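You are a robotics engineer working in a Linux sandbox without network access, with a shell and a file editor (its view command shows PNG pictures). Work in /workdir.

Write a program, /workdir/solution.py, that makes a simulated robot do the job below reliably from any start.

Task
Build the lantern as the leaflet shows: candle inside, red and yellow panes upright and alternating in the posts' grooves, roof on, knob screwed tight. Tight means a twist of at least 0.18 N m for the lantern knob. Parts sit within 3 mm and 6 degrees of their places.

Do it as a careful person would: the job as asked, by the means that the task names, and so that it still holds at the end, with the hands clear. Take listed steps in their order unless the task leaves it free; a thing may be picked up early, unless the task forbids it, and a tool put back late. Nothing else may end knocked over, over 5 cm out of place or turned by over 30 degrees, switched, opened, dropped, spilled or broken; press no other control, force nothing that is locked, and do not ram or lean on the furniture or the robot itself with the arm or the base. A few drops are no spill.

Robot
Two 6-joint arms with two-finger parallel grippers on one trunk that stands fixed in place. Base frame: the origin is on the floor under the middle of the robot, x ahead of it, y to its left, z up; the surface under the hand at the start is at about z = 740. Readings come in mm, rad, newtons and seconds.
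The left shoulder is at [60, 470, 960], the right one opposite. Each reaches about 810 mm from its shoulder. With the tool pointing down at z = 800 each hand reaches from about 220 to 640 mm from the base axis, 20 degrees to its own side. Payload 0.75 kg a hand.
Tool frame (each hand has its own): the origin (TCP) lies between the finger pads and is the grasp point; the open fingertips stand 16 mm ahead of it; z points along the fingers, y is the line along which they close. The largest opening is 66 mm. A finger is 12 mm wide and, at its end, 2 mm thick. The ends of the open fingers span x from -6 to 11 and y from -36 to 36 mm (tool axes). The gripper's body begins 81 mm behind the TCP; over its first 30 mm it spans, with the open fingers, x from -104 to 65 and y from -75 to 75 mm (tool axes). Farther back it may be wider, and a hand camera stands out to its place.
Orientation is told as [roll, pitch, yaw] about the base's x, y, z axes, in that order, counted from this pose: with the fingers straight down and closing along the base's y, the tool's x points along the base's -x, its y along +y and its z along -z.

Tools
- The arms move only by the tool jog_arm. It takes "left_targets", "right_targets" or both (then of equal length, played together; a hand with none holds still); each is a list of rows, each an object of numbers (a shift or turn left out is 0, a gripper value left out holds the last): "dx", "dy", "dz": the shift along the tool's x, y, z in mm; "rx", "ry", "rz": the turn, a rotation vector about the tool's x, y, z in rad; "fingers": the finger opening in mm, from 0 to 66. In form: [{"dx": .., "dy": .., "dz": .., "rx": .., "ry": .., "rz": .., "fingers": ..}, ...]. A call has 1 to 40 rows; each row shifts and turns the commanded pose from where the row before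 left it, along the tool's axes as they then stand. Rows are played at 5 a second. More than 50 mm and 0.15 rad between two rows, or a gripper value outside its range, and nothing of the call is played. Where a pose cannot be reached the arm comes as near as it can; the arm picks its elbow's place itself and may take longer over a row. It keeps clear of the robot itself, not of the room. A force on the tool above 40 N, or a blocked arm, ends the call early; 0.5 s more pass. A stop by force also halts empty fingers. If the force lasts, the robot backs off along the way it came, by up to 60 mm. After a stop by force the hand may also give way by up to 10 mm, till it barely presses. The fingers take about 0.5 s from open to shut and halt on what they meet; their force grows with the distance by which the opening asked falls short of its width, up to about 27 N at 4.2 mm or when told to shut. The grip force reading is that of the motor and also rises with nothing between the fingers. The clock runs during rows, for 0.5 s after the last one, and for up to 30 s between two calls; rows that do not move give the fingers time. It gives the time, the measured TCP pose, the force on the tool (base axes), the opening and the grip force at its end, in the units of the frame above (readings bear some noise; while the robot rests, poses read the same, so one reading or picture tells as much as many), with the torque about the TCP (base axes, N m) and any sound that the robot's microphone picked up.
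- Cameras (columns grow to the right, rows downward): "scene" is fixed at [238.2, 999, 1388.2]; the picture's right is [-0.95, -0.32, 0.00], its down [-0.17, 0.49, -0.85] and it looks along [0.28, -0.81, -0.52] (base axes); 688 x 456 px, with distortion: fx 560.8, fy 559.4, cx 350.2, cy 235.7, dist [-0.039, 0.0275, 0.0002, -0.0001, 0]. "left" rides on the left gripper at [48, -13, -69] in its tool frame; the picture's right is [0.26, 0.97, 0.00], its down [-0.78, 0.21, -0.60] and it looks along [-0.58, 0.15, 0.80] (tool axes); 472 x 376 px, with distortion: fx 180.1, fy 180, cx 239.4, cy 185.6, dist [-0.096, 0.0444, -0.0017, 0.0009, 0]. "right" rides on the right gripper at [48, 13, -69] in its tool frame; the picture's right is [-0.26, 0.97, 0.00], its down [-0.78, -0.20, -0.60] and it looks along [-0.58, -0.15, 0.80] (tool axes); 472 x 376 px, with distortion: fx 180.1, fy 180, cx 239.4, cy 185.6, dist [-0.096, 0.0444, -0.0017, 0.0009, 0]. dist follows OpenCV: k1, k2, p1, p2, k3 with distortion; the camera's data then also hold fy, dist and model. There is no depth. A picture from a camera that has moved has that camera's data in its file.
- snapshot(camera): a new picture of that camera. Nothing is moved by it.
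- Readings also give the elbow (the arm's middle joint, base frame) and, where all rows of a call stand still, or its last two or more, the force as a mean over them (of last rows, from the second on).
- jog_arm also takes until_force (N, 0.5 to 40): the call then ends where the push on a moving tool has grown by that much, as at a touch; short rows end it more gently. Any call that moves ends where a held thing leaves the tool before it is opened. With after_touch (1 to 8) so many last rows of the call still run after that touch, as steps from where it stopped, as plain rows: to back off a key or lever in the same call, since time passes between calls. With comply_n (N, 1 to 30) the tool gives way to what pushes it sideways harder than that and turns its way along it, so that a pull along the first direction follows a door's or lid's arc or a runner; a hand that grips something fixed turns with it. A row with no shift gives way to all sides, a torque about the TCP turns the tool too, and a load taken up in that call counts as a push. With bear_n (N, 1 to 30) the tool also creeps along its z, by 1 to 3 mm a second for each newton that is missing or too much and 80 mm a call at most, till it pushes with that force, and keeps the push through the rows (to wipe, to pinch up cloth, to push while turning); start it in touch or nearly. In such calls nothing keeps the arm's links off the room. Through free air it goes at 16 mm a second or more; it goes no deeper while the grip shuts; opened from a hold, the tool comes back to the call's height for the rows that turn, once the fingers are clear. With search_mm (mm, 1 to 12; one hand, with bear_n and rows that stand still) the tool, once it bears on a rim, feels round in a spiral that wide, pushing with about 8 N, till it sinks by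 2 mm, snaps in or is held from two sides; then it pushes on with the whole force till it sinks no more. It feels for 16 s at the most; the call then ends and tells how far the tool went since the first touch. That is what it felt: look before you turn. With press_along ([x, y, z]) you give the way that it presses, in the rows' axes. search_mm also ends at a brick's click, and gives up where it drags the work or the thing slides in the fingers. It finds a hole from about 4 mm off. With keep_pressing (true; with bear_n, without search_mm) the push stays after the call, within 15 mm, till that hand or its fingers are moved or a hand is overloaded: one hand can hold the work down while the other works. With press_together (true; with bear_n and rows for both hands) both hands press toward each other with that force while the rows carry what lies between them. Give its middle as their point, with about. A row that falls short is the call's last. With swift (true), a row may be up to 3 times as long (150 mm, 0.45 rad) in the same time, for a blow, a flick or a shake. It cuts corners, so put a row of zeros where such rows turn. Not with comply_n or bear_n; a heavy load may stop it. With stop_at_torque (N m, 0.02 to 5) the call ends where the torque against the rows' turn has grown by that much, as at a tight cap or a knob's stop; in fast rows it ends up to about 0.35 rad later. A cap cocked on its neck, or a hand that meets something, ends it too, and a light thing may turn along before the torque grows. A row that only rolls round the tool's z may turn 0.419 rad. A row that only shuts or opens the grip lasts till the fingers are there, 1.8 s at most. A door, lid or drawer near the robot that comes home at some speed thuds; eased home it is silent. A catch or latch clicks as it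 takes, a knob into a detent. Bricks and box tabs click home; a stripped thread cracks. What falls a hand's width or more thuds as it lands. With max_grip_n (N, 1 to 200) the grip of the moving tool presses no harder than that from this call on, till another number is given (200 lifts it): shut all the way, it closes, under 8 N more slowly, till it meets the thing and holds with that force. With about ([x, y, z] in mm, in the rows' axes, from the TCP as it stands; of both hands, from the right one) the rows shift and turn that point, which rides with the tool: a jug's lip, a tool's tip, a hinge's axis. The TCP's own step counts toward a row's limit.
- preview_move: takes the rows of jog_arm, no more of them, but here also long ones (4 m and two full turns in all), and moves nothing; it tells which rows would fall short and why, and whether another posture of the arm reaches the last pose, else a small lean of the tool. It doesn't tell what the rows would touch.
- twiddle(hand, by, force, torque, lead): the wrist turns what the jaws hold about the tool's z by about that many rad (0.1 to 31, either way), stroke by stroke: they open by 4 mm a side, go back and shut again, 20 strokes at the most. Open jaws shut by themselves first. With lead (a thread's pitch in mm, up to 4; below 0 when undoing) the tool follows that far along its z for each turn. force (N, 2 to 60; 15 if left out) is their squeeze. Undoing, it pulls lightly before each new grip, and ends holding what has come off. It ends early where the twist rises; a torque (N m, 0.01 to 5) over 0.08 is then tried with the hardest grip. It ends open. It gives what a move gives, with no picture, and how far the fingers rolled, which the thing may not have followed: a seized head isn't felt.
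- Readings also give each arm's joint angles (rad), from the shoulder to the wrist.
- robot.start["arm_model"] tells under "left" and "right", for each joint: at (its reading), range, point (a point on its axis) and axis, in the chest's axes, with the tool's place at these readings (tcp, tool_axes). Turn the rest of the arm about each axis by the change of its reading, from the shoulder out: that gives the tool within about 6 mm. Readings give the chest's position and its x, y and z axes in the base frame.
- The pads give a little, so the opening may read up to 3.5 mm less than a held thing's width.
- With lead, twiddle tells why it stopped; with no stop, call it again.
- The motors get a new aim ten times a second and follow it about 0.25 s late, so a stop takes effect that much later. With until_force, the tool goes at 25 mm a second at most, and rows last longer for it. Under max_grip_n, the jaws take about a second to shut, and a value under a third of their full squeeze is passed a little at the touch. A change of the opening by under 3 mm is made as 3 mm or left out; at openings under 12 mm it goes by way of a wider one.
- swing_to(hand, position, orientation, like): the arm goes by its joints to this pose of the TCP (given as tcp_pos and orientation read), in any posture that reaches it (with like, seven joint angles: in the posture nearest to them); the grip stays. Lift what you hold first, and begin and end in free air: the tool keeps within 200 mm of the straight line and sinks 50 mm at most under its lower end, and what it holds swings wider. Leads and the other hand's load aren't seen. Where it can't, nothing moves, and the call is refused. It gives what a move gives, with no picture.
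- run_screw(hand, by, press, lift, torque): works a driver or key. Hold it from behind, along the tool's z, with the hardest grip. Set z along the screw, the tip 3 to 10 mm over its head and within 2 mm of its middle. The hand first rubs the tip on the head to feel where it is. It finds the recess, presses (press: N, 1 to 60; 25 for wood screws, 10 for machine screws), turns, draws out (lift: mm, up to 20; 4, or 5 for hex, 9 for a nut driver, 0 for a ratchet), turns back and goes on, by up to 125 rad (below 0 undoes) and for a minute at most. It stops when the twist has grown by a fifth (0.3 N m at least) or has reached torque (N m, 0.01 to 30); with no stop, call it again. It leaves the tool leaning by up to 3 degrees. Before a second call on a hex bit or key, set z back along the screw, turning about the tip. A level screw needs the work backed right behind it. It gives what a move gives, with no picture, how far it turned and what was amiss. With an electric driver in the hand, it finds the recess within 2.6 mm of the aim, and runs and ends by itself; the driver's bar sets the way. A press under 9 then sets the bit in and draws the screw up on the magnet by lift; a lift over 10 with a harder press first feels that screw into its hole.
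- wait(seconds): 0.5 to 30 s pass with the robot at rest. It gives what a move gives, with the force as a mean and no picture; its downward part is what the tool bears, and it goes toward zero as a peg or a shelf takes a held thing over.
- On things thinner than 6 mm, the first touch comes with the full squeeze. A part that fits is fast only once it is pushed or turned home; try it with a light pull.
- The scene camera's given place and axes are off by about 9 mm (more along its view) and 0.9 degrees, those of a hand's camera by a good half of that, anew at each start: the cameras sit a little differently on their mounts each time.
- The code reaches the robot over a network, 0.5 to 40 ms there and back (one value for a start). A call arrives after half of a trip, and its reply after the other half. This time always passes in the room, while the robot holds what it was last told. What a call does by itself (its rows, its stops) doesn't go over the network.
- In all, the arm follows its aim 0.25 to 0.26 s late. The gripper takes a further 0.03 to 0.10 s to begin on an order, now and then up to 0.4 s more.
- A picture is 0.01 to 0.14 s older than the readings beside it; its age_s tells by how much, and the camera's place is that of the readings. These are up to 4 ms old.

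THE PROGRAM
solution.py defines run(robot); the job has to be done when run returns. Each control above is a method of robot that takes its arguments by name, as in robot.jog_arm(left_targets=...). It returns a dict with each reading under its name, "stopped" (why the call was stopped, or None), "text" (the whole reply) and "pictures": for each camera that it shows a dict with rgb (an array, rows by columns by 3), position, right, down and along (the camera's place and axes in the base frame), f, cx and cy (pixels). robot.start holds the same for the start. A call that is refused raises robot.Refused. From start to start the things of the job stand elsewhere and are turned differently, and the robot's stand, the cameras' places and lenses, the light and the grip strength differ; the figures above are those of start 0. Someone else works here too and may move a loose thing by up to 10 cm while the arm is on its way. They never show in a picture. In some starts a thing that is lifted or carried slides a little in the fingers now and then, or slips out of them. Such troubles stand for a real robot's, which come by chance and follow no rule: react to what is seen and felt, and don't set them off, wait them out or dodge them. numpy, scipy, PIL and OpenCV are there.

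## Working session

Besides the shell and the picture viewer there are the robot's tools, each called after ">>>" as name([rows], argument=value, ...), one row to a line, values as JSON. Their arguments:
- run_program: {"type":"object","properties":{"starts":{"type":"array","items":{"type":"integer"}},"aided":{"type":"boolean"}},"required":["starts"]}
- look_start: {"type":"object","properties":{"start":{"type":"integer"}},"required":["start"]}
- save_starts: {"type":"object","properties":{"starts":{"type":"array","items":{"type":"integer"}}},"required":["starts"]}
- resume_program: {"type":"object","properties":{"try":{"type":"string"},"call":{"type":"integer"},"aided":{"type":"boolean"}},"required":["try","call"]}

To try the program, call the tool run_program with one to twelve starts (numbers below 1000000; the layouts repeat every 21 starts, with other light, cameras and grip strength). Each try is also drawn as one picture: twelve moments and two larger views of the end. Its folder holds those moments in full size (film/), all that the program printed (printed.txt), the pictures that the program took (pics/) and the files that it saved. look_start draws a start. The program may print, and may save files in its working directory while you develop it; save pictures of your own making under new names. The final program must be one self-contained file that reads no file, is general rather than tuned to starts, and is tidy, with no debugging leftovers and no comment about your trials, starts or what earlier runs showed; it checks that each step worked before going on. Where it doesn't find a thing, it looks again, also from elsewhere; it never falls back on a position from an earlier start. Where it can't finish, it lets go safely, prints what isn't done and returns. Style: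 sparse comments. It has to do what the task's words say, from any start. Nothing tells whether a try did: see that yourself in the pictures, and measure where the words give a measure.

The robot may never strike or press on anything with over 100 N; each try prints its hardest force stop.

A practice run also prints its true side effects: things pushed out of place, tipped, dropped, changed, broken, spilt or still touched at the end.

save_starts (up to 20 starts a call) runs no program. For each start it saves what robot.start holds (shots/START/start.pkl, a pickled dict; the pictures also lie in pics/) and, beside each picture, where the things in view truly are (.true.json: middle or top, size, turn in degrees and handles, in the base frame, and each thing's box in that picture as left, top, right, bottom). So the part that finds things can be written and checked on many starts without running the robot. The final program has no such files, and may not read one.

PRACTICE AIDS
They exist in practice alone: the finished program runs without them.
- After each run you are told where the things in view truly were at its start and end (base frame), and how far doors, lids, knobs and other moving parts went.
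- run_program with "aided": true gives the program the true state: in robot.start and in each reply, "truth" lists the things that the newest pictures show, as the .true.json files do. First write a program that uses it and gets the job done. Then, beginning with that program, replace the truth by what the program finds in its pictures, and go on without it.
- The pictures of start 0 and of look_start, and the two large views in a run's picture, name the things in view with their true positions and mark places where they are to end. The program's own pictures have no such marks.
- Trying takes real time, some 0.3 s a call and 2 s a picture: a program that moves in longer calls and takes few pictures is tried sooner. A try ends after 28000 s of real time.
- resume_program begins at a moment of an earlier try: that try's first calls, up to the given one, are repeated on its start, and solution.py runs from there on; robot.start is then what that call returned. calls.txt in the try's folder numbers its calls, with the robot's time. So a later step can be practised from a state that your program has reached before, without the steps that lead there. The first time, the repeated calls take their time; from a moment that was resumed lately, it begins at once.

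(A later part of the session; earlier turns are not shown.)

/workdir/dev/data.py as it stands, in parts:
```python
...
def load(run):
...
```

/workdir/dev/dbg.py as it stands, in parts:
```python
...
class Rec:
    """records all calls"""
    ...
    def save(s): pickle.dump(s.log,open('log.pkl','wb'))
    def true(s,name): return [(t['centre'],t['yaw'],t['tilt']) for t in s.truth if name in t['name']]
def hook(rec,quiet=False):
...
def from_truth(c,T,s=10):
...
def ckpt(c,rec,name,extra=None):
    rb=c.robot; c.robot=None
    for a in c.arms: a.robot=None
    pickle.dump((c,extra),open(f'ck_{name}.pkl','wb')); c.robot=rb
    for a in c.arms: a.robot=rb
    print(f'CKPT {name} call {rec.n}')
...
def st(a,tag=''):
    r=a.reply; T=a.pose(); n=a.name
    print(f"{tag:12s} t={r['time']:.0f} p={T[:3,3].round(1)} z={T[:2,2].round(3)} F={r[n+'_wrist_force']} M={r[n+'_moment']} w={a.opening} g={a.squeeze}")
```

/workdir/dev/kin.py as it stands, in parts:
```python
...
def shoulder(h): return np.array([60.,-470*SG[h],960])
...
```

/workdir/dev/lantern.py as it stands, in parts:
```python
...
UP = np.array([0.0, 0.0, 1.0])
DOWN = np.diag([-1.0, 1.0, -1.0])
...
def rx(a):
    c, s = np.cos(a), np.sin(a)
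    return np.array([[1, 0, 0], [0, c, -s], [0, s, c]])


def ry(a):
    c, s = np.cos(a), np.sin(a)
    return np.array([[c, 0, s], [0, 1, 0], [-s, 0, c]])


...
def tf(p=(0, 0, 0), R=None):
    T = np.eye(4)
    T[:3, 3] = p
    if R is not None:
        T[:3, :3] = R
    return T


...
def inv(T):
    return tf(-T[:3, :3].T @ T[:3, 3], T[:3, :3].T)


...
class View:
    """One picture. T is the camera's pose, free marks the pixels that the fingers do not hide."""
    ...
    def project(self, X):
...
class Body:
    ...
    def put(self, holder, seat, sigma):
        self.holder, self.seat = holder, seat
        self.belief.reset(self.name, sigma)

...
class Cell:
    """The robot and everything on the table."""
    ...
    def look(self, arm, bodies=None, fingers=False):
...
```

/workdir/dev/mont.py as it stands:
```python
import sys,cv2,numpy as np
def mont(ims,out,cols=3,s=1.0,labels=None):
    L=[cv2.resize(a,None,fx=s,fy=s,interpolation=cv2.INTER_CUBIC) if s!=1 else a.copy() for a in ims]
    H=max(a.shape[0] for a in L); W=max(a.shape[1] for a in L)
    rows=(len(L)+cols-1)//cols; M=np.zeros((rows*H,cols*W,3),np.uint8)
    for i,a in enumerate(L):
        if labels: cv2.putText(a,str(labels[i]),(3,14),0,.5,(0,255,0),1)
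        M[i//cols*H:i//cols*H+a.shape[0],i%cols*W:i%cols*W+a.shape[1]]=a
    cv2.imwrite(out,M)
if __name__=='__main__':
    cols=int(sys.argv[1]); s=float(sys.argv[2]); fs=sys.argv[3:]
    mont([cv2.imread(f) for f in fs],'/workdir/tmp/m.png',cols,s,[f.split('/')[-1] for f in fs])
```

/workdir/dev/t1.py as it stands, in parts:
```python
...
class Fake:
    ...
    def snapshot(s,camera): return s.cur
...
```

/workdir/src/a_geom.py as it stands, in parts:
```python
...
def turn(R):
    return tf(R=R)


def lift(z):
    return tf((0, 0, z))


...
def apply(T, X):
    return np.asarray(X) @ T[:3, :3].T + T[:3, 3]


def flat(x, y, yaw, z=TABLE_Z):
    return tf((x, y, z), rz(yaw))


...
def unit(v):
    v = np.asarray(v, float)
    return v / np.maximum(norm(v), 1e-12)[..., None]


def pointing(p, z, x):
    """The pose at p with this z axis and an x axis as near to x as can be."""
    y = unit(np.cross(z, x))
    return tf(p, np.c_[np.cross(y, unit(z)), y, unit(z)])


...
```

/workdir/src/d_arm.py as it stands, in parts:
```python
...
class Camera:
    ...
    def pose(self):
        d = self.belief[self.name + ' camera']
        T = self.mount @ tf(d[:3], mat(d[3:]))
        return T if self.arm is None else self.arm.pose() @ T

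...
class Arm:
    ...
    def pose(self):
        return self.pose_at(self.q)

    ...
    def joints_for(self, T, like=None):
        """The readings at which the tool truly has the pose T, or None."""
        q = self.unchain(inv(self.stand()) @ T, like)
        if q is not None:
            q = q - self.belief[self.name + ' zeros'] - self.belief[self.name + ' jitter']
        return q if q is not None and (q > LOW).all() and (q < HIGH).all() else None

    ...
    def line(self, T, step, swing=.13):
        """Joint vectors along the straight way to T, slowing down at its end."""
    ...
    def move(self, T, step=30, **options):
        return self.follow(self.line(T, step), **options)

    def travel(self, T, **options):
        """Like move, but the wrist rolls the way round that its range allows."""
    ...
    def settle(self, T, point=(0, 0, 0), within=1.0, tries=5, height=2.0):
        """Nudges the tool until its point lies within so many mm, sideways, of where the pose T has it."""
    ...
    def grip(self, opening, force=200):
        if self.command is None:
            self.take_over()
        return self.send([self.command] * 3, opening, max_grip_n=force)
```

```bash
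cd /workdir/runs/008_start18; head -70 printed.txt | cut -c1-220; ls ov; cd ov; python3 /workdir/dev/mont.py 3 0.45 $(ls | sed -n '8p;10p;11p;13p;15p;16p;17p;19p;20p')
```

```text
travel err [-1.5   0.6  -2.68 -0.1   0.45  0.24]
  [4 left] base:0.98/173 roof:0.98/46 postrack:0.04/122 post0:0.88/33 post1:0.07/30 post2:0.00/29 post3:0.08/26 post4:0.03/35 post5:0.03/29
travel err [-1.1   0.15  1.41  0.06 -0.4  -0.1 ]
  [6 left] base:0.99/92 roof:0.93/58 candle:0.76/42 postrack:0.93/85 panerack:1.00/13 post0:0.88/24 post1:0.77/30 post2:1.00/32 post3:1.00/32 post4:0.82/34 post5:0.95/39 pane3:0.90/10
travel err [-0.51 -0.89  0.81 -0.06  0.08 -0.02]
  [8 left] base:0.98/227 roof:0.88/56 candle:0.73/77 knob:0.90/30 panerack:1.00/30 pane3:0.83/30
travel err [-0.27 -0.44  0.05 -0.05 -0.17 -0.03]
  [10 left] base:0.91/251 roof:1.00/27 knob:1.00/28 postrack:0.98/83 panerack:1.00/97 post0:1.00/11 post1:0.92/12 post2:0.74/27 post4:1.00/15 post5:1.00/53 pane0:0.10/48 pane1:1.00/13 pane3:0.96/49 pane4:0.65/23
travel err [-1.06  1.46 -1.39  0.18  0.09  0.24]
  [12 left] base:1.00/13 roof:0.95/91 postrack:0.93/86 post0:0.96/24 post1:0.89/28 post2:0.77/22 post3:0.78/40 post4:0.91/34 post5:0.97/30
[-0.54 -0.    0.29  1.79  2.86 -0.52] [ 8.36 -0.78  1.54]
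err [-1.04  0.36 -0.27 -0.15 -0.01  0.12]
  [14 left] roof:0.91/22 postrack:0.98/59 post0:0.78/54 post1:0.49/37 post3:0.59/56 post4:0.76/45
True 2 [0.09 0.5  0.19 0.01 0.33 0.52]
  [17 left] roof:0.88/16 postrack:0.97/63 post0:0.82/66 post1:0.55/44 post3:0.55/65 post4:0.85/46
err [-1.42  0.18 -0.19  0.12 -0.04  0.42]
  [19 left] postrack:0.98/59 post0:0.72/85 post1:0.38/64 post3:0.52/56 post4:0.77/47
True 0 [-0.64  0.08  0.32  0.14 -0.19  0.46]
  [20 left] postrack:0.97/59 post0:0.73/85 post1:0.38/65 post3:0.52/56 post4:0.68/47
before       t=24 p=[298.2 515.6 865.3] z=[-0.01 -0.01] F=[0.9, 0.5, 2.1] M=[-0.04, 0.07, -0.08] w=34.0 g=0.1
gripped      t=26 p=[298.  515.6 865. ] z=[-0.01 -0.  ] F=[2.4, 1.4, 3.9] M=[-0.14, 0.19, -0.04] w=17.0 g=33.0
  [22 left] postrack:0.97/59 post0:0.80/46 post1:0.39/64 post3:0.54/70 post4:0.69/45
[([301.0, 512.0, 811.0], 177.0, 0), ([298.0, 457.0, 811.0], 177.0, 0), ([296.0, 402.0, 811.0], 177.0, 0), ([351.0, 509.0, 811.0], 177.0, 0), ([348.0, 454.0, 811.0], 177.0, 0), ([345.0, 399.0, 811.0], 177.0, 0)]
lift         t=28 p=[298.6 516.1 885.6] z=[-0. -0.] F=[-0.7, -1.2, -3.8] M=[0.05, -0.09, 0.01] w=17.0 g=33.0
lift         t=30 p=[299.1 516.5 985.9] z=[-0.01 -0.  ] F=[0.3, -0.3, -5.3] M=[-0.01, -0.06, 0.0] w=17.0 g=32.7
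  [25 left] roof:1.00/30 postrack:0.92/64 post0:0.68/62 post1:0.67/24 post3:0.77/31 post4:0.79/29
[([302.0, 513.0, 932.0], 178.0, 0), ([298.0, 457.0, 811.0], 177.0, 0), ([296.0, 402.0, 811.0], 177.0, 0), ([351.0, 509.0, 811.0], 177.0, 0), ([348.0, 454.0, 811.0], 177.0, 0), ([345.0, 399.0, 811.0], 177.0, 0)]
CKPT held call 25
in hand [-0.16  0.   -0.06  0.    0.    0.02]
0 [-0.8   0.27  1.87 -0.03  0.95 -2.3 ]
1 [-0.85  0.46  1.55 -0.04  1.07  2.89]
2 [-0.75  0.63  1.25 -0.03  1.19  1.94]
3 [-0.62  0.61  1.29 -0.03  1.17  1.03]
4 [-0.54  0.42  1.62 -0.02  1.04  0.05]
5 [-0.62  0.25  1.9  -0.03  0.94 -1.07]
  [28 left] base:0.91/187 roof:0.91/55 knob:0.96/25 post0:0.69/55 post1:1.00/16
  [30 left] base:0.96/223 roof:0.45/11 knob:0.80/15 postrack:1.00/23 post0:0.74/39
  [32 left] base:0.93/196 knob:1.00/8 postrack:0.96/26 post0:0.79/33
False 5 [ 0.7  -0.35  0.52 -0.07 -0.15 -0.12]
  [38 left] base:0.94/194 postrack:0.96/25 post0:0.79/33
False 5 [-0.91 -1.74  0.83 -0.37  0.1  -0.02]
  [44 left] base:0.95/195 knob:1.00/8 postrack:1.00/25 post0:0.81/36
in hand [-0.27  0.19  0.31  0.    0.    0.01]
[([340.0, 187.0, 835.0], 176.0, 0), ([298.0, 457.0, 811.0], 177.0, 0), ([296.0, 402.0, 811.0], 177.0, 0), ([351.0, 509.0, 811.0], 177.0, 0), ([348.0, 454.0, 811.0], 177.0, 0), ([345.0, 399.0, 811.0], 177.0, 0)] [([411.0,
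CKPT over call 44
h=14         t=48 p=[336.3 187.3 885.8] z=[-0.01  0.  ] F=[0.9, -2.3, 3.1] M=[0.12, 0.01, 0.02] w=17.0 g=32.6
     post in base [-0.69 -0.09 13.84  0.09 -0.09 -0.09] 
h=10         t=48 p=[337.1 188.  882.6] z=[-0.01 -0.  ] F=[0.2, -2.7, 3.4] M=[0.02, 0.06, 0.05] w=17.0 g=33.6
     post in base [-0.09  0.16 10.64 -0.16  0.04 -0.35] 
h=6          t=50 p=[337.  187.9 877.9] z=[-0.01 -0.  ] F=[1.1, -0.4, 3.4] M=[0.07, 0.12, -0.03] w=17.0 g=33.0
     post in base [-0.24  0.24  5.94 -0.09  0.08 -0.16] 
h=2          t=50 p=[337.3 187.6 873.6] z=[-0.01 -0.  ] F=[1.5, -1.2, 3.7] M=[0.04, 0.1, -0.06] w=17.0 g=33.0
     post in base [ 0.08 -0.12  1.64 -0.13  0.04 -0.16] 
h=-2         t=51 p=[337.2 187.7 870.9] z=[-0.01 -0.  ] F=[1.3, -0.7, 5.9] M=[0.17, 0.15, 0.0] w=17.0 g=33.1
     post in base [-0.02 -0.06 -1.11 -0.12  0.07 -0.17] 
h=-6         t=52 p=[338.1 186.4 870.9] z=[-0.   -0.01] F=[1.0, -1.4, 14.3] M=[0.34, 0.29, -0.1] w=17.0 g=33.3
     post in base [ 1.32 -1.95 -1.08 -0.49 -0.21 -0.13] 
  [51 left] base:0.91/188 postrack:1.00/13 post0:0.77/26
time: 52.5
left_tcp_pos: [336.4, 178.2, 872.4]
left_orientation: [-0.026, 0.066, 1.522]
left_wrist_force: [1.0, -1.4, 14.3]
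left_moment: [0.34, 0.29, -0.1]
left_grip_width: 17.0
left_grip_force: 33.3
left_joint angles: [0.796, 0.267, 0.0, 1.874, 0.04, 0.935, 2.297]
left_elbow: [156.1, 372.0, 1234.2]
right_tcp_pos: [399.7, -591.5, 947.4]
right_orientation: [0.007, 0.026, -0.002]
right_wrist_force: [0.3, -0.1, 0.2]
0004_left.jpg
0006_left.jpg
0008_left.jpg
0010_left.jpg
0012_left.jpg
0014_left.jpg
0017_left.jpg
0019_left.jpg
0020_left.jpg
0022_left.jpg
0025_left.jpg
0028_left.jpg
0030_left.jpg
0032_left.jpg
0038_left.jpg
0044_left.jpg
0051_left.jpg
0053_left.jpg
0055_left.jpg
```

View /workdir/tmp/m.png

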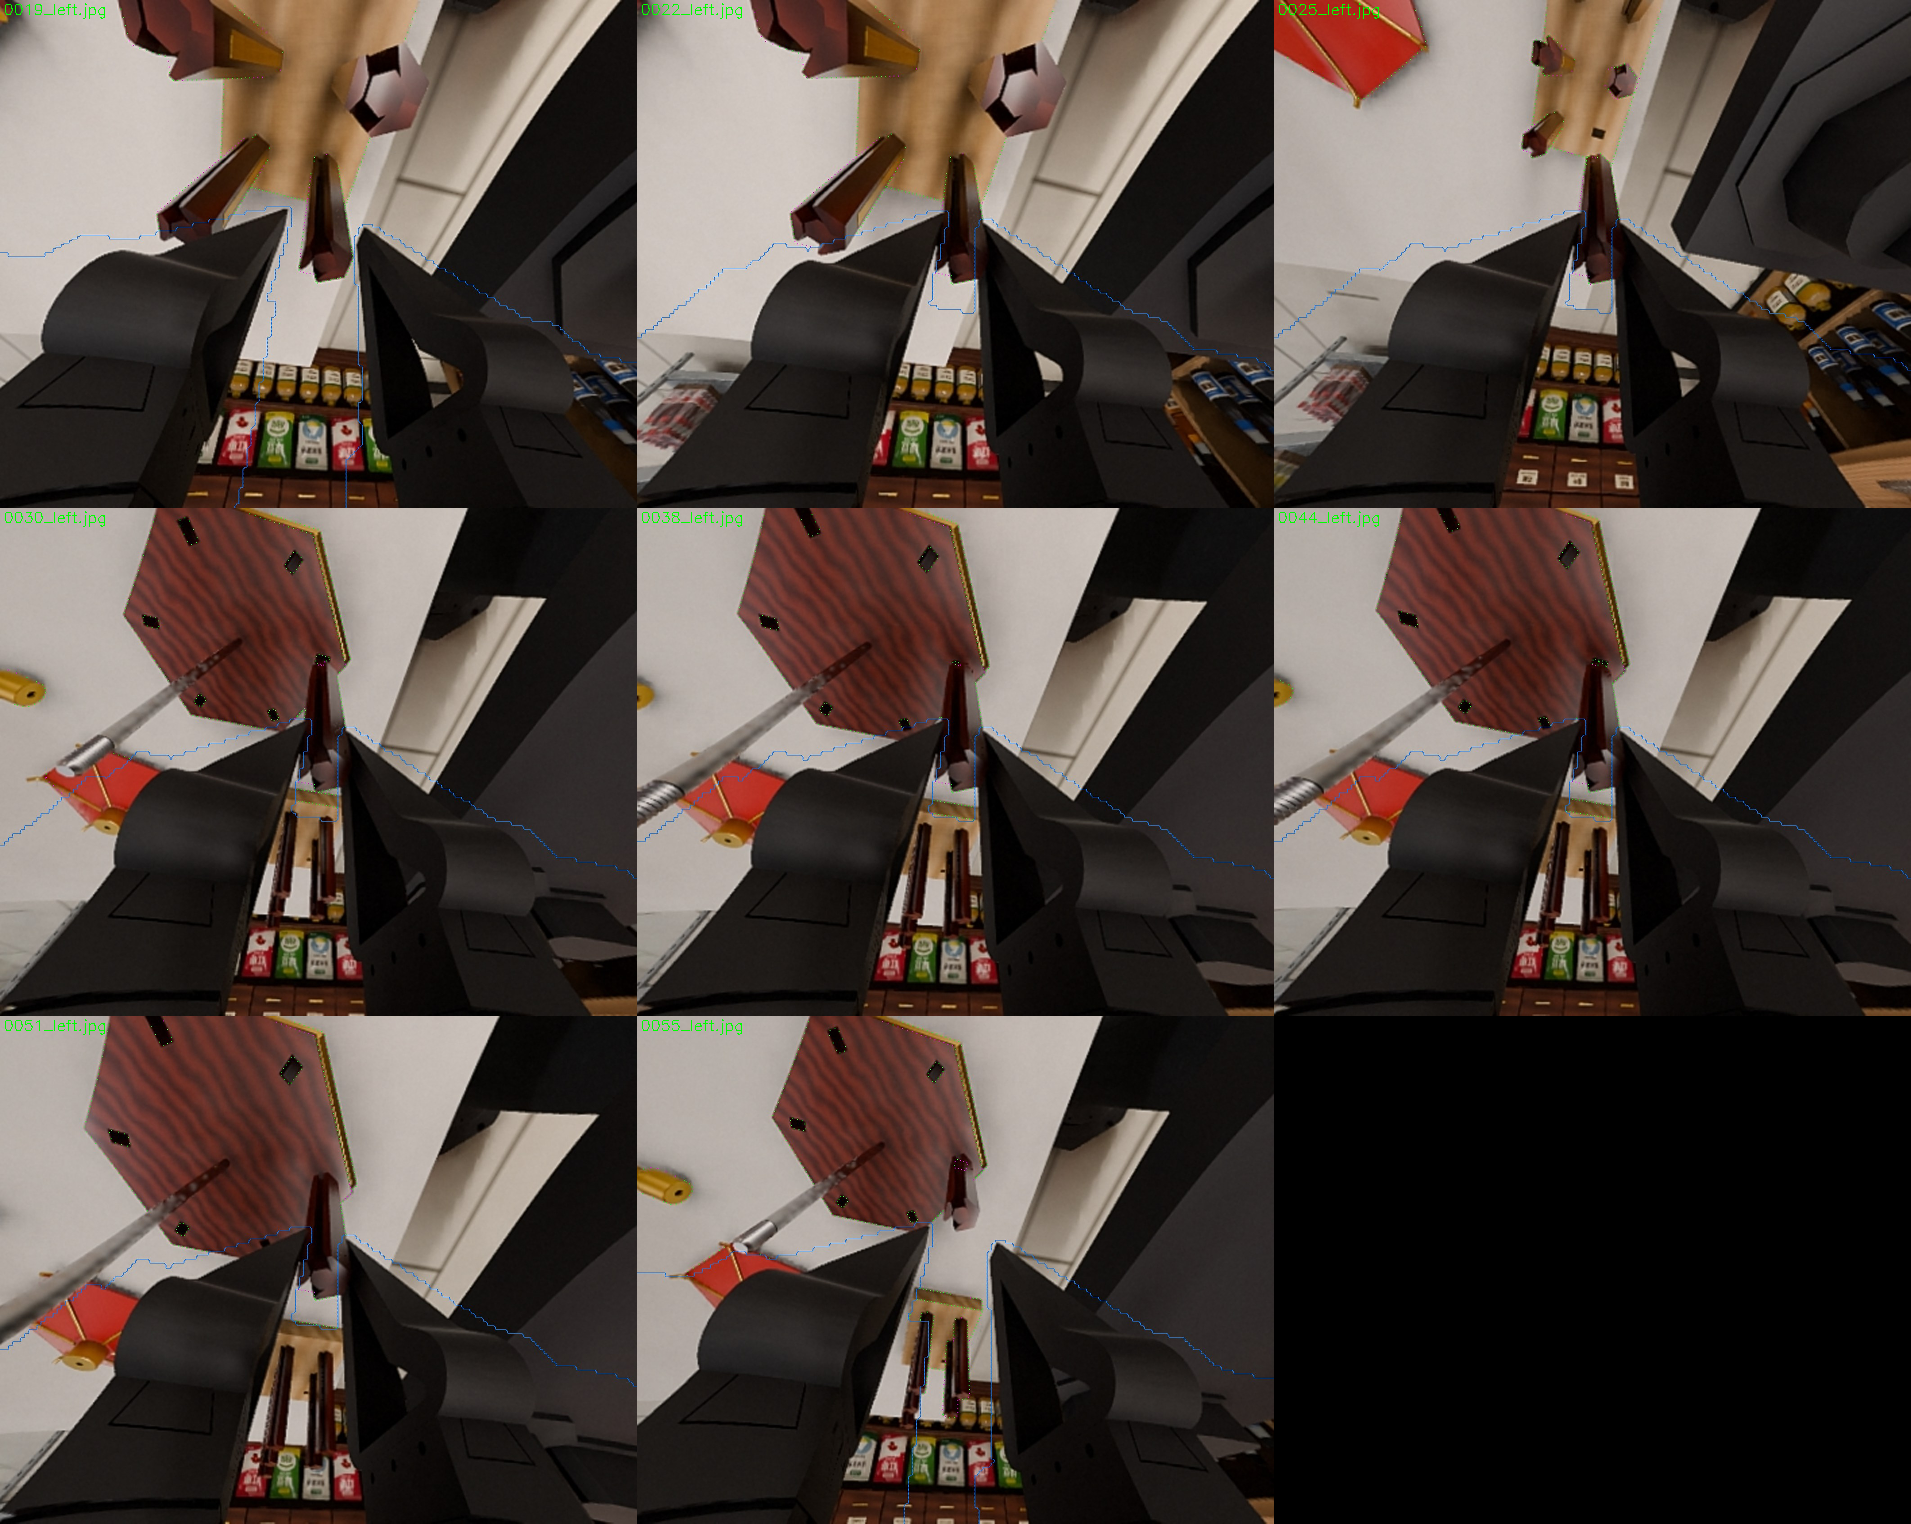

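```bash
cd /workdir; cat > dev/lay.py <<'E'
import json,glob,pickle,numpy as np,cv2
def things(s):
    L=[]
    for f in sorted(glob.glob(f'/workdir/shots/{s}/pics/*.true.json'),reverse=True):
        j=json.load(open(f)); j=j if isinstance(j,list) else j.get('things',j)
        for t in j:
            if not any(u['name']==t['name'] and np.allclose(u['centre'],t['centre'],atol=2) for u in L): L.append(t)
    return L
if __name__=='__main__':
    from mont import mont
    ims=[]
    for s in range(20):
        L=things(s); k=.25; im=np.full((200,380,3),255,np.uint8)
        P=lambda p:(int(190-p[1]*k),int(215-p[0]*k))
        for y in (470,-470):
            for r in (490,600): cv2.circle(im,P((60,y)),int(r*k),(200,200,200),1)
        cv2.line(im,P((290,800)),P((290,-800)),(200,200,200))
        for t in L:
            n=t['name']; c=t['centre']; a=np.radians(t['yaw']); d=np.array([np.cos(a),np.sin(a)])
            if 'base' in n: cv2.circle(im,P(c),int(100*k),(0,0,120),2)
            elif 'roof' in n: cv2.circle(im,P(c),int(110*k),(0,0,255),1)
            elif 'candle' in n: cv2.circle(im,P(c),int(17*k),(255,0,0),-1)
            elif 'knob' in n: cv2.arrowedLine(im,P(c[:2]-30*d),P(c[:2]+30*d),(0,140,0),1,tipLength=.4)
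        for n,(l,w) in (('post',(100,170)),('pane',(270,110))):
            ts=[t for t in L if n in t['name']]
            if len(ts)!=6: print(s,n,len(ts))
            c=np.mean([t['centre'][:2] for t in ts],0); a=np.radians(ts[0]['yaw']); R=np.array([[np.cos(a),-np.sin(a)],[np.sin(a),np.cos(a)]])
            cv2.polylines(im,[np.array([P(c+R@[i*l/2,j*w/2]) for i,j in ((1,1),(1,-1),(-1,-1),(-1,1))])],True,(0,120,200),1)
        ims.append(im)
    mont(ims,'/workdir/tmp/m.png',4,1,list(range(20)))
E
cd dev; python3 lay.py
cd ..; cat > solution.py <<'E'
import sys; sys.path.insert(0,'/workdir/dev')
from dbg import *
def run(robot):
    rec=Rec(robot); hook(rec,True)
    try: go(rec)
    finally: rec.save()
def go(rec):
    c=Cell(rec); from_truth(c,rec.truth); a=c.left
    a.grip(34)
    R=c.post_rack.pose()[:3,3]; B=c.base.pose()[:3,3]
    for p,yaw in ((R,0),(R,-1.2),(B,-1.2),(B,0),(R,1.0)):
        T=flat(p[0],p[1],yaw,1020)@turn(DOWN)@tf((30,0,0))
        a.travel(T); c.look(a,fingers=True)
    B=c.base.pose()[:3,3]; d=unit(np.r_[B[:2]-a.shoulder[:2],0])
    T=pointing(np.r_[B[:2],930],d-UP,-d)@tf((-3.5,0,-8))
    a.travel(lift(60)@T@lift(-40)); c.look(a); a.move(T@lift(-40)); c.look(a)
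    B=c.base.pose()[:3,3]; T=pointing(np.r_[B[:2],925],d-UP,-d)@tf((-3.5,0,-4))
    a.move(T,10); a.settle(T); c.look(a); st(a,'before'); a.grip(0); st(a,'grip'); c.look(a)
    ckpt(c,rec,'rod')
    c.base.put(a,inv(a.pose())@c.base.pose(),[3,3,2,.03,.03,.03])
    for h in (3,6,10,15,20,30):
        a.move(lift(h)@T,5,learn=False); st(a,f'h{h}'); v=c.look(a); print(rec.true('base'),c.base.pose()[:3,3])
    rec.wait(seconds=1); print(rec.log[-1][2]['text'][:300])
    a.move(tf((80,-90,30))@T,15,learn=False); st(a,'moved'); c.look(a); print(rec.true('base'))
    a.move(tf((80,-90,0))@T,5,learn=False); st(a,'down'); c.look(a); print(rec.true('base'))
    a.move(tf((80,-60,0))@T,5,learn=False); st(a,'drag'); c.look(a); print(rec.true('base'))
    a.grip(34); a.move(a.pose()@lift(-60)); c.look(a); print(rec.true('base'))
E
```

```text
(no output)
```

View /workdir/tmp/m.png

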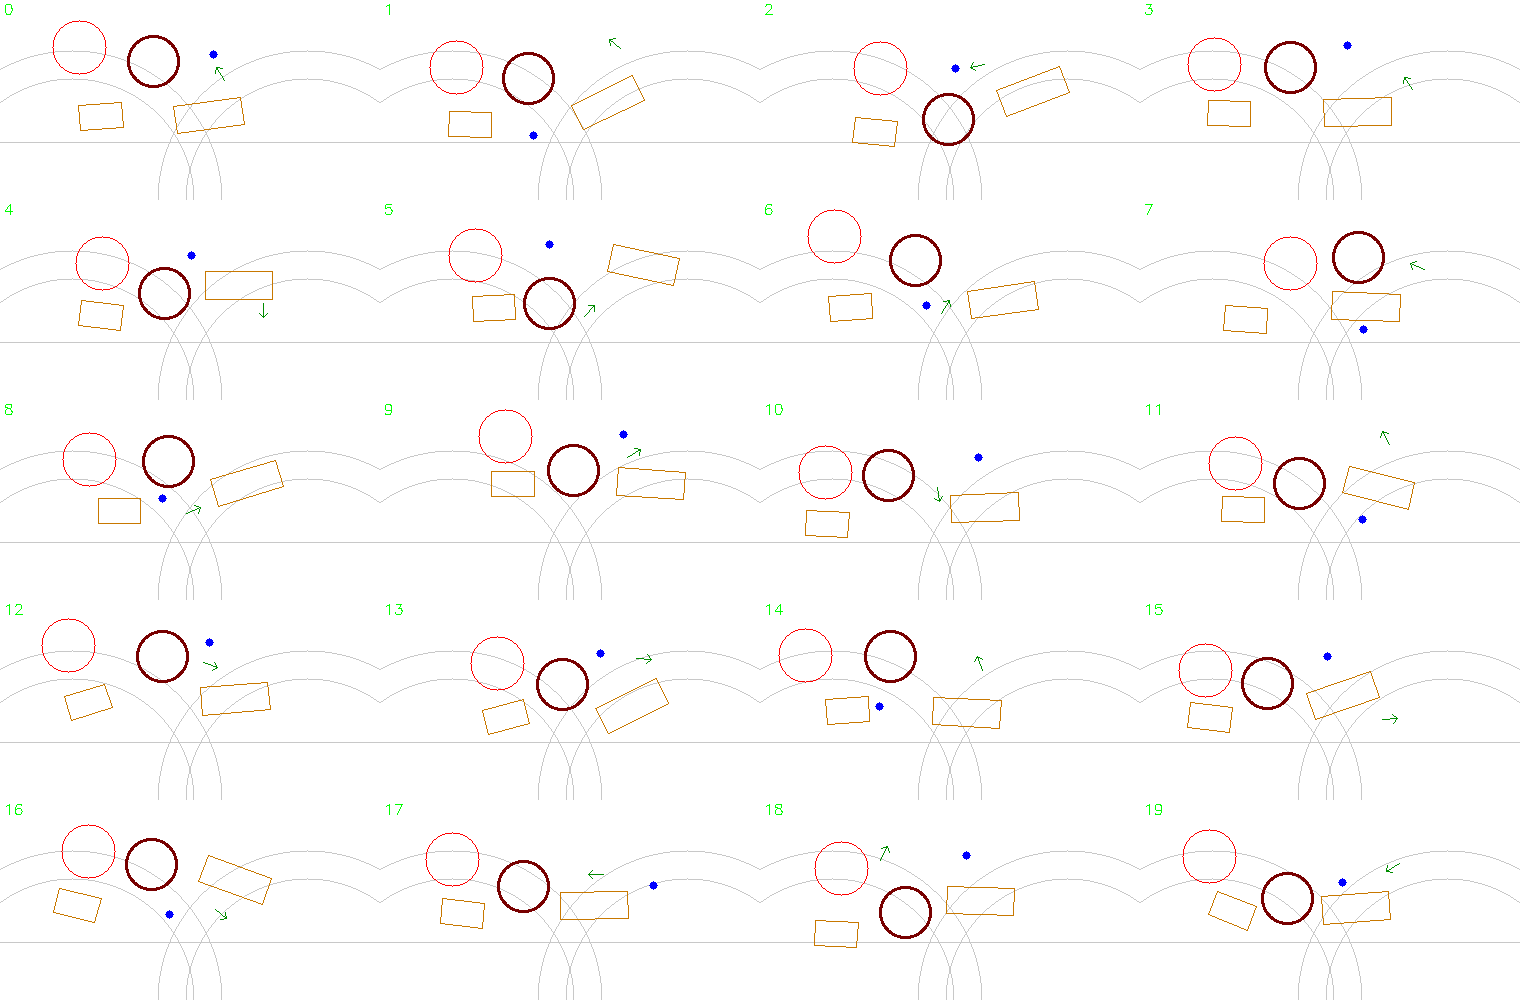

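>>> run_program(starts=[18], aided=true)

```text
start 18: the program ran to its end; ended at 58 s after 44 calls; force stops 0; side effects: none; picture: runs/009_start18/film.png
truly, at the start (base frame, mm): lantern base middle [411.0, 180.0, 840.0], turned 177.0 degrees; battery candle middle [640.0, -64.0, 775.0], turned 122.0 degrees; lantern post middle [301.0, 512.0, 811.0], turned 177.0 degrees; lantern post middle [298.0, 457.0, 811.0], turned 177.0 degrees; lantern post middle [296.0, 402.0, 811.0], turned 177.0 degrees; lantern post middle [351.0, 509.0, 811.0], turned 177.0 degrees; lantern post middle [348.0, 454.0, 811.0], turned 177.0 degrees; lantern post middle [345.0, 399.0, 811.0], turned 177.0 degrees; yellow lantern pane middle [427.0, -28.0, 802.0], turned -92.0 degrees; red lantern pane middle [424.0, -121.0, 802.0], turned -92.0 degrees; yellow lantern pane middle [421.0, -214.0, 802.0], turned -92.0 degrees; red lantern pane middle [491.0, -30.0, 802.0], turned -92.0 degrees; yellow lantern pane middle [488.0, -123.0, 802.0], turned -92.0 degrees; red lantern pane middle [484.0, -216.0, 802.0], turned -92.0 degrees; lantern roof middle [588.0, 435.0, 768.0], turned 100.0 degrees; lantern knob middle [647.0, 264.0, 754.0], turned -25.0 degrees
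truly, at the end (base frame, mm): lantern base middle [491.0, 103.0, 840.0], turned -179.0 degrees; battery candle middle [640.0, -64.0, 775.0], turned 122.0 degrees; lantern post middle [301.0, 512.0, 811.0], turned 177.0 degrees; lantern post middle [298.0, 457.0, 811.0], turned 177.0 degrees; lantern post middle [296.0, 402.0, 811.0], turned 177.0 degrees; lantern post middle [351.0, 509.0, 811.0], turned 177.0 degrees; lantern post middle [348.0, 454.0, 811.0], turned 177.0 degrees; lantern post middle [345.0, 399.0, 811.0], turned 177.0 degrees; yellow lantern pane middle [427.0, -28.0, 802.0], turned -92.0 degrees; red lantern pane middle [424.0, -121.0, 802.0], turned -92.0 degrees; yellow lantern pane middle [420.0, -214.0, 802.0], turned -92.0 degrees; red lantern pane middle [491.0, -31.0, 802.0], turned -92.0 degrees; yellow lantern pane middle [488.0, -123.0, 802.0], turned -92.0 degrees; red lantern pane middle [484.0, -216.0, 802.0], turned -92.0 degrees; lantern roof middle [588.0, 435.0, 768.0], turned 100.0 degrees; lantern knob middle [647.0, 264.0, 754.0], turned -25.0 degrees
before       t=29 p=[403.7 177.6 929.7] z=[ 0.54 -0.46] F=[6.8, -5.4, -1.8] M=[0.1, 0.13, 0.07] w=34.0 g=0.1
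grip         t=31 p=[407.6 183.4 929.9] z=[ 0.55 -0.45] F=[6.0, -1.9, -0.5] M=[0.01, 0.07, -0.14] w=5.3 g=33.1
CKPT rod call 22
h3           t=32 p=[405.4 183.9 929.6] z=[ 0.54 -0.44] F=[-7.2, 7.4, -4.7] M=[-0.1, -0.14, -0.04] w=5.3 g=32.9
[([407.0, 182.0, 840.0], 178.0, 0)] [405.08 183.45 741.36]
h6           t=34 p=[405.7 184.2 929.5] z=[ 0.53 -0.44] F=[-2.8, 2.1, -9.0] M=[-0.14, -0.14, 0.02] w=5.5 g=32.3
[([408.0, 182.0, 840.0], 179.0, 0)] [404.92 183.95 741.66]
h10          t=36 p=[405.  185.1 929.9] z=[ 0.53 -0.43] F=[-1.5, 2.4, -9.2] M=[-0.17, -0.12, -0.02] w=5.5 g=33.3
[([409.0, 185.0, 840.0], 180.0, 0)] [404.81 188.14 741.73]
h15          t=39 p=[403.  184.1 930.5] z=[ 0.52 -0.43] F=[0.1, 0.4, -13.2] M=[-0.09, -0.1, 0.01] w=5.5 g=32.9
[([407.0, 184.0, 841.0], 180.0, 0)] [401.73 188.4  742.01]
h20          t=42 p=[402.3 182.8 936.5] z=[ 0.52 -0.43] F=[0.7, -0.9, -14.4] M=[-0.13, -0.12, 0.02] w=5.5 g=33.0
[([407.0, 182.0, 846.0], 179.0, 1)] [400.34 186.95 747.77]
h30          t=44 p=[402.9 183.4 946.3] z=[ 0.52 -0.43] F=[1.0, -2.0, -13.0] M=[0.0, 0.0, 0.01] w=5.5 g=33.0
[([407.0, 182.0, 856.0], 179.0, 1)] [400.47 187.04 757.56]
time: 46.6
left_tcp_pos: [404.5, 182.1, 954.6]
left_orientation: [-0.021, -0.799, -0.665]
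left_wrist_force: [1.0, -2.5, -14.1]
left_mean force: [0.94, -2.34, -13.31]
left_moment: [-0.04, -0.06, 0.01]
left_grip_width: 5.5
left_grip_force: 33.1
left_joint angles: [0.696, -0.01, 0.0, 2.169, -0.016, 0.1
moved        t=49 p=[485.6  95.3 948.2] z=[ 0.53 -0.44] F=[-8.8, 10.2, -6.8] M=[0.01, -0.19, -0.04] w=5.5 g=32.9
[([489.0, 97.0, 860.0], 178.0, 1)]
down         t=52 p=[488.5  92.6 933.4] z=[ 0.54 -0.45] F=[-1.8, 3.7, 6.6] M=[0.25, 0.2, -0.03] w=5.5 g=32.8
[([490.0, 95.0, 845.0], 177.0, 3)]
drag         t=54 p=[484.3 111.4 932.9] z=[ 0.54 -0.47] F=[8.7, -10.0, -1.5] M=[-0.07, 0.07, 0.08] w=5.8 g=32.9
[([489.0, 107.0, 844.0], -180.0, 3)]
[([491.0, 103.0, 840.0], -179.0, 0)]
```

```bash
cd /workdir/runs/009_start18
cd ov; ls; python3 /workdir/dev/mont.py 2 0.45 $(ls | sed -n '8p;9p;15p;16p')
```

```text
0004_left.jpg
0006_left.jpg
0008_left.jpg
0010_left.jpg
0012_left.jpg
0014_left.jpg
0016_left.jpg
0020_left.jpg
0022_left.jpg
0024_left.jpg
0026_left.jpg
0028_left.jpg
0030_left.jpg
0032_left.jpg
0034_left.jpg
0037_left.jpg
0039_left.jpg
0041_left.jpg
0044_left.jpg
```

View /workdir/tmp/m.png

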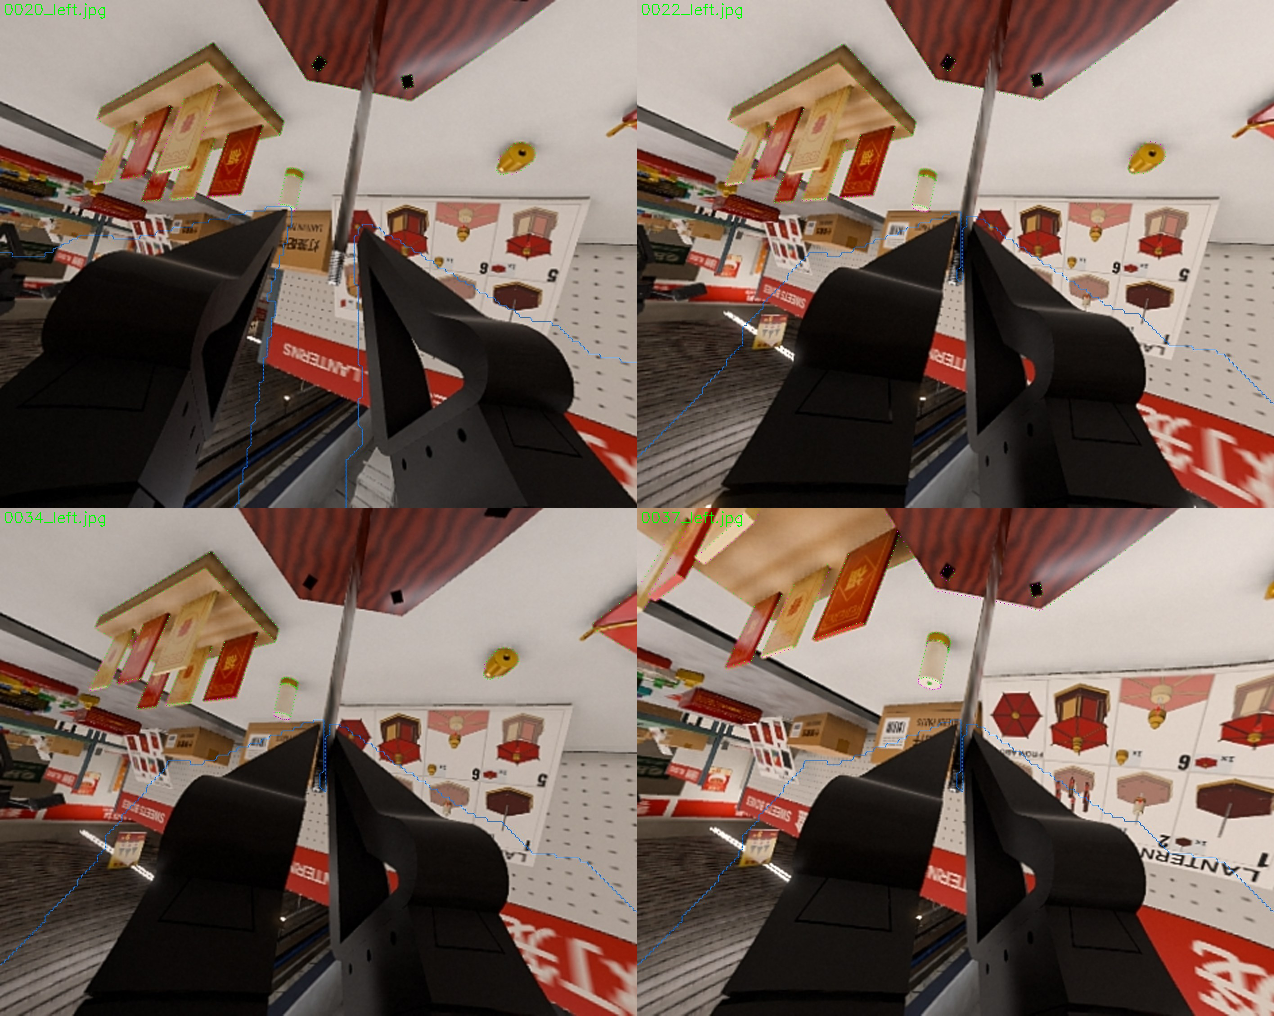

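View /workdir/runs/009_start18/film.png

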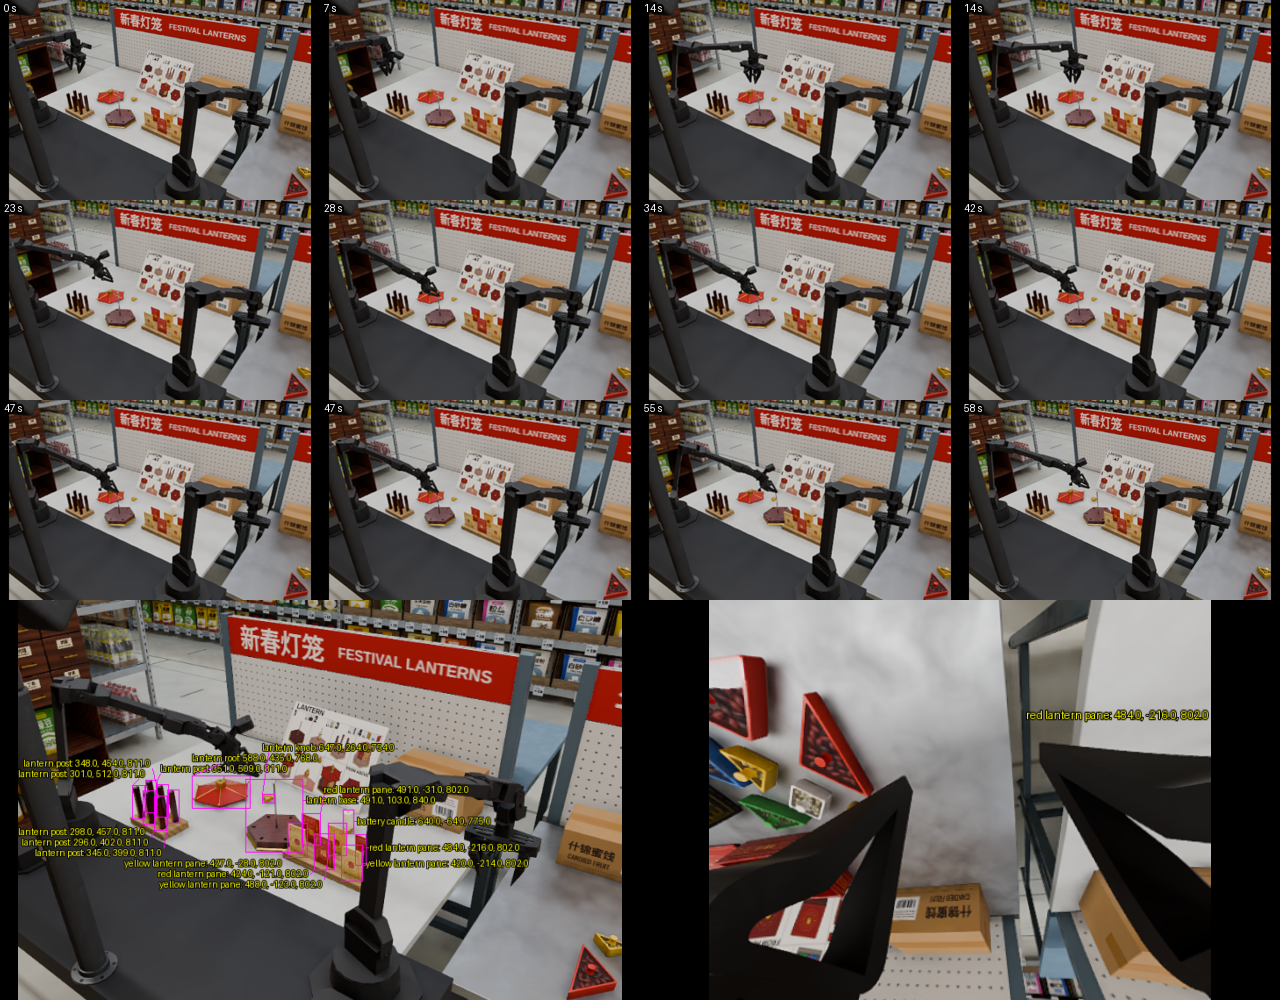

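```bash
cd /workdir
cat > solution.py <<'E'
import sys; sys.path.insert(0,'/workdir/dev')
from dbg import *
def run(robot):
    rec=Rec(robot); hook(rec,True)
    try: go(rec)
    finally: rec.save()
def go(rec):
    c=Cell(rec); from_truth(c,rec.truth); a=c.right; l=c.left; views=[]
    big=[c.base,c.roof,c.post_rack,c.pane_rack]
    def look(a,tag,f=False):
        v=c.look(a,big,fingers=f); views.append((tag,rec.n,a.name,v.T,v.free,{b.name:b.pose() for b in c.bodies},c.left.pose(),c.right.pose()))
    l.grip(34); a.grip(60)
    R=c.post_rack.pose()[:3,3]; B=c.base.pose()[:3,3]
    for p,yaw in ((R,0),(R,-1.2),(B,-1.2),(B,0),(R,1.0)):
        l.travel(flat(p[0],p[1],yaw,1020)@turn(DOWN)@tf((30,0,0))); look(l,'cal',True)
    P=c.pane_rack.pose()[:3,3]
    for yaw,t in ((0,0),(1.5,0),(2.6,0),(-1.2,0),(.6,.5)):
        a.travel(flat(P[0],P[1]-40,yaw,980)@turn(ry(-t)@DOWN)); look(a,'cal',True)
    def eye(a,target,az,el,dist,up=.45):
        d=np.array([np.cos(az)*np.cos(el),np.sin(az)*np.cos(el),-np.sin(el)])
        for s in (1,-1):
            C=pointing(target-d*dist,d,s*np.array([-np.sin(az),np.cos(az),0]))@turn(rx(-up))
            T=C@inv(a.camera.mount); q=a.joints_for(T)
            if q is not None and q[4]>.2 and T[2,2]<-.6: return T
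    def shoot(tag,target,L):
        for az,el,dist in L:
            T=eye(a,np.array(target),az,el,dist)
            if T is None: print('skip',tag,az,el); continue
            print(tag,az,el,T[:3,3],T[:3,2])
            a.travel(lift(max(0,940-T[2,3]))@T) if a.joints_for(lift(max(0,940-T[2,3]))@T) is not None else None
            a.move(T); look(a,tag)
            try: a.move(lift(max(0,940-T[2,3]))@T)
            except Trouble: pass
    K=c.candle.pose()[:3,3]
    shoot('candle',[K[0],K[1],780],[(0,1.2,160),(-1,1.0,160),(1.5,1.35,150),(.3,.8,170)])
    K=apply(c.knob.pose(),(0,0,20))
    shoot('knob',K,[(.6,1.3,125),(1.5,1.2,125),(0,1.25,130),(1.0,1.0,150)])
    shoot('pane',[P[0],P[1],820],[(0,1.2,190),(1.57,1.2,190),(3.0,1.2,190),(-1.57,1.2,190)])
    a.travel(flat(400,-150,1.5,1050)@turn(DOWN))
    a.grip(20); T=pointing((400,-40,1000),(0,1,-.3),(-1,0,0)); a.travel(T); 
    for p,yaw,t in (((380,80,1130),-1.57,.3),((400,130,1080),-1.57,.6)):
        l.travel(flat(p[0],p[1],yaw,p[2])@turn(ry(-t)@DOWN)); look(l,'grip')
    a.travel(pointing((400,-40,1000),(0,1,-.3),(0,0,-1))); look(l,'grip'); rec.snapshot(camera='scene')
    pickle.dump(views,open('views.pkl','wb'))
E
```

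```text
(no output)
```

>>> run_program(starts=[17], aided=true)

```text
start 17: the program ran to its end; ended at 155 s after 79 calls; force stops 0; side effects: none; picture: runs/010_start17/film.png
truly, at the start (base frame, mm): lantern base middle [515.0, 185.0, 840.0], turned 69.0 degrees; battery candle middle [520.0, -334.0, 775.0], turned -91.0 degrees; lantern post middle [387.0, 488.0, 811.0], turned 174.0 degrees; lantern post middle [381.0, 433.0, 811.0], turned 174.0 degrees; lantern post middle [375.0, 378.0, 811.0], turned 174.0 degrees; lantern post middle [437.0, 482.0, 811.0], turned 174.0 degrees; lantern post middle [431.0, 427.0, 811.0], turned 174.0 degrees; lantern post middle [425.0, 373.0, 811.0], turned 174.0 degrees; yellow lantern pane middle [405.0, -5.0, 802.0], turned -89.0 degrees; red lantern pane middle [406.0, -98.0, 802.0], turned -89.0 degrees; yellow lantern pane middle [408.0, -191.0, 802.0], turned -89.0 degrees; red lantern pane middle [469.0, -4.0, 802.0], turned -89.0 degrees; yellow lantern pane middle [470.0, -97.0, 802.0], turned -89.0 degrees; red lantern pane middle [472.0, -190.0, 802.0], turned -89.0 degrees; lantern roof middle [622.0, 470.0, 768.0], turned -100.0 degrees; lantern knob middle [562.0, -105.0, 754.0], turned 87.0 degrees
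truly, at the end (base frame, mm): lantern base middle [417.0, 182.0, 840.0], turned 68.0 degrees; battery candle middle [520.0, -334.0, 775.0], turned -91.0 degrees; lantern post middle [387.0, 488.0, 811.0], turned 174.0 degrees; lantern post middle [381.0, 433.0, 811.0], turned 174.0 degrees; lantern post middle [375.0, 378.0, 811.0], turned 174.0 degrees; lantern post middle [437.0, 482.0, 811.0], turned 174.0 degrees; lantern post middle [431.0, 427.0, 811.0], turned 174.0 degrees; lantern post middle [425.0, 373.0, 811.0], turned 174.0 degrees; yellow lantern pane middle [398.0, -6.0, 802.0], turned -88.0 degrees; red lantern pane middle [403.0, -99.0, 802.0], turned -88.0 degrees; yellow lantern pane middle [405.0, -192.0, 802.0], turned -88.0 degrees; red lantern pane middle [464.0, -5.0, 802.0], turned -89.0 degrees; yellow lantern pane middle [465.0, -98.0, 802.0], turned -88.0 degrees; red lantern pane middle [469.0, -190.0, 802.0], turned -88.0 degrees; lantern roof middle [622.0, 470.0, 768.0], turned -100.0 degrees; lantern knob middle [562.0, -105.0, 754.0], turned 87.0 degrees
candle 0 1.2 [ 523.09 -334.07  870.61] [ 0.18  0.   -0.98]
candle -1 1.0 [ 511.85 -321.44  869.41] [ 0.2  -0.31 -0.93]
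candle 1.5 1.35 [ 521.4  -315.27  859.37] [ 0.    0.03 -1.  ]
candle 0.3 0.8 [ 482.37 -345.72  871.83] [ 0.52  0.16 -0.84]
skip knob 0.6 1.3
knob 1.5 1.2 [ 558.33 -155.66  786.11] [ 0.04  0.53 -0.85]
knob 0 1.25 [ 511.3  -104.93  793.35] [ 0.49 -0.   -0.87]
knob 1.0 1.0 [ 556.89 -113.1   835.  ] [ 0.2   0.31 -0.93]
pane 0 1.2 [434.89 -95.35 938.57] [ 0.18  0.   -0.98]
pane 1.57 1.2 [ 442.74 -103.06  938.57] [-0.    0.18 -0.98]
pane 3.0 1.2 [450.39 -96.3  938.57] [-0.18  0.03 -0.98]
pane -1.57 1.2 [442.59 -87.49 938.57] [ 0.   -0.18 -0.98]
```

```bash
cd /workdir/runs/010_start17; python3 - <<'E'
import pickle,sys,cv2,numpy as np
sys.path.insert(0,'/workdir/dev'); from dbg import *; from mont import mont
V=pickle.load(open('views.pkl','rb')); L=pickle.load(open('log.pkl','rb'))
last=None
for i,e in enumerate(L):
    t=e[2].get('truth') or []
    b=[x['centre'] for x in t if 'base' in x['name']]; p=[x['centre'] for x in t if 'pane' in x['name']][:1]
    cur=(b,p)
    if b and p and cur!=last: print(i,e[0],e[2].get('time'),cur); last=cur
ims=[];lab=[]
for tag,n,h,T,free,poses,_,_ in V:
    if tag in('candle','knob'):
        v=View(L[n][2]['pictures'][h]); v.T=T; u=v.project(apply(poses[tag],(0,0,35 if tag=='candle' else 20))).astype(int)
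        r=55 if tag=='candle' else 40
        im=cv2.getRectSubPix(v.rgb[...,::-1].copy(),(2*r,2*r),tuple(map(float,u))); ims.append(cv2.resize(im,(330,330),interpolation=cv2.INTER_CUBIC)); lab.append(n)
mont(ims,'/workdir/tmp/m.png',4,1,lab)
ims=[L[n][2]['pictures'][h]['rgb'][:,:,::-1].copy() for tag,n,h,*_ in V if tag in('pane','grip')]+[L[-1][2]['pictures']['scene']['rgb'][:376,100:572,::-1].copy()]
mont(ims,'/workdir/tmp/m2.png',4,1)
E
```

```text
0 start 0.0 ([[515.0, 185.0, 840.0]], [[405.0, -5.0, 802.0]])
11 jog_arm 15.3 ([[417.0, 182.0, 840.0]], [[405.0, -5.0, 802.0]])
49 jog_arm 94.0 ([[417.0, 182.0, 840.0]], [[398.0, -6.0, 802.0]])
```

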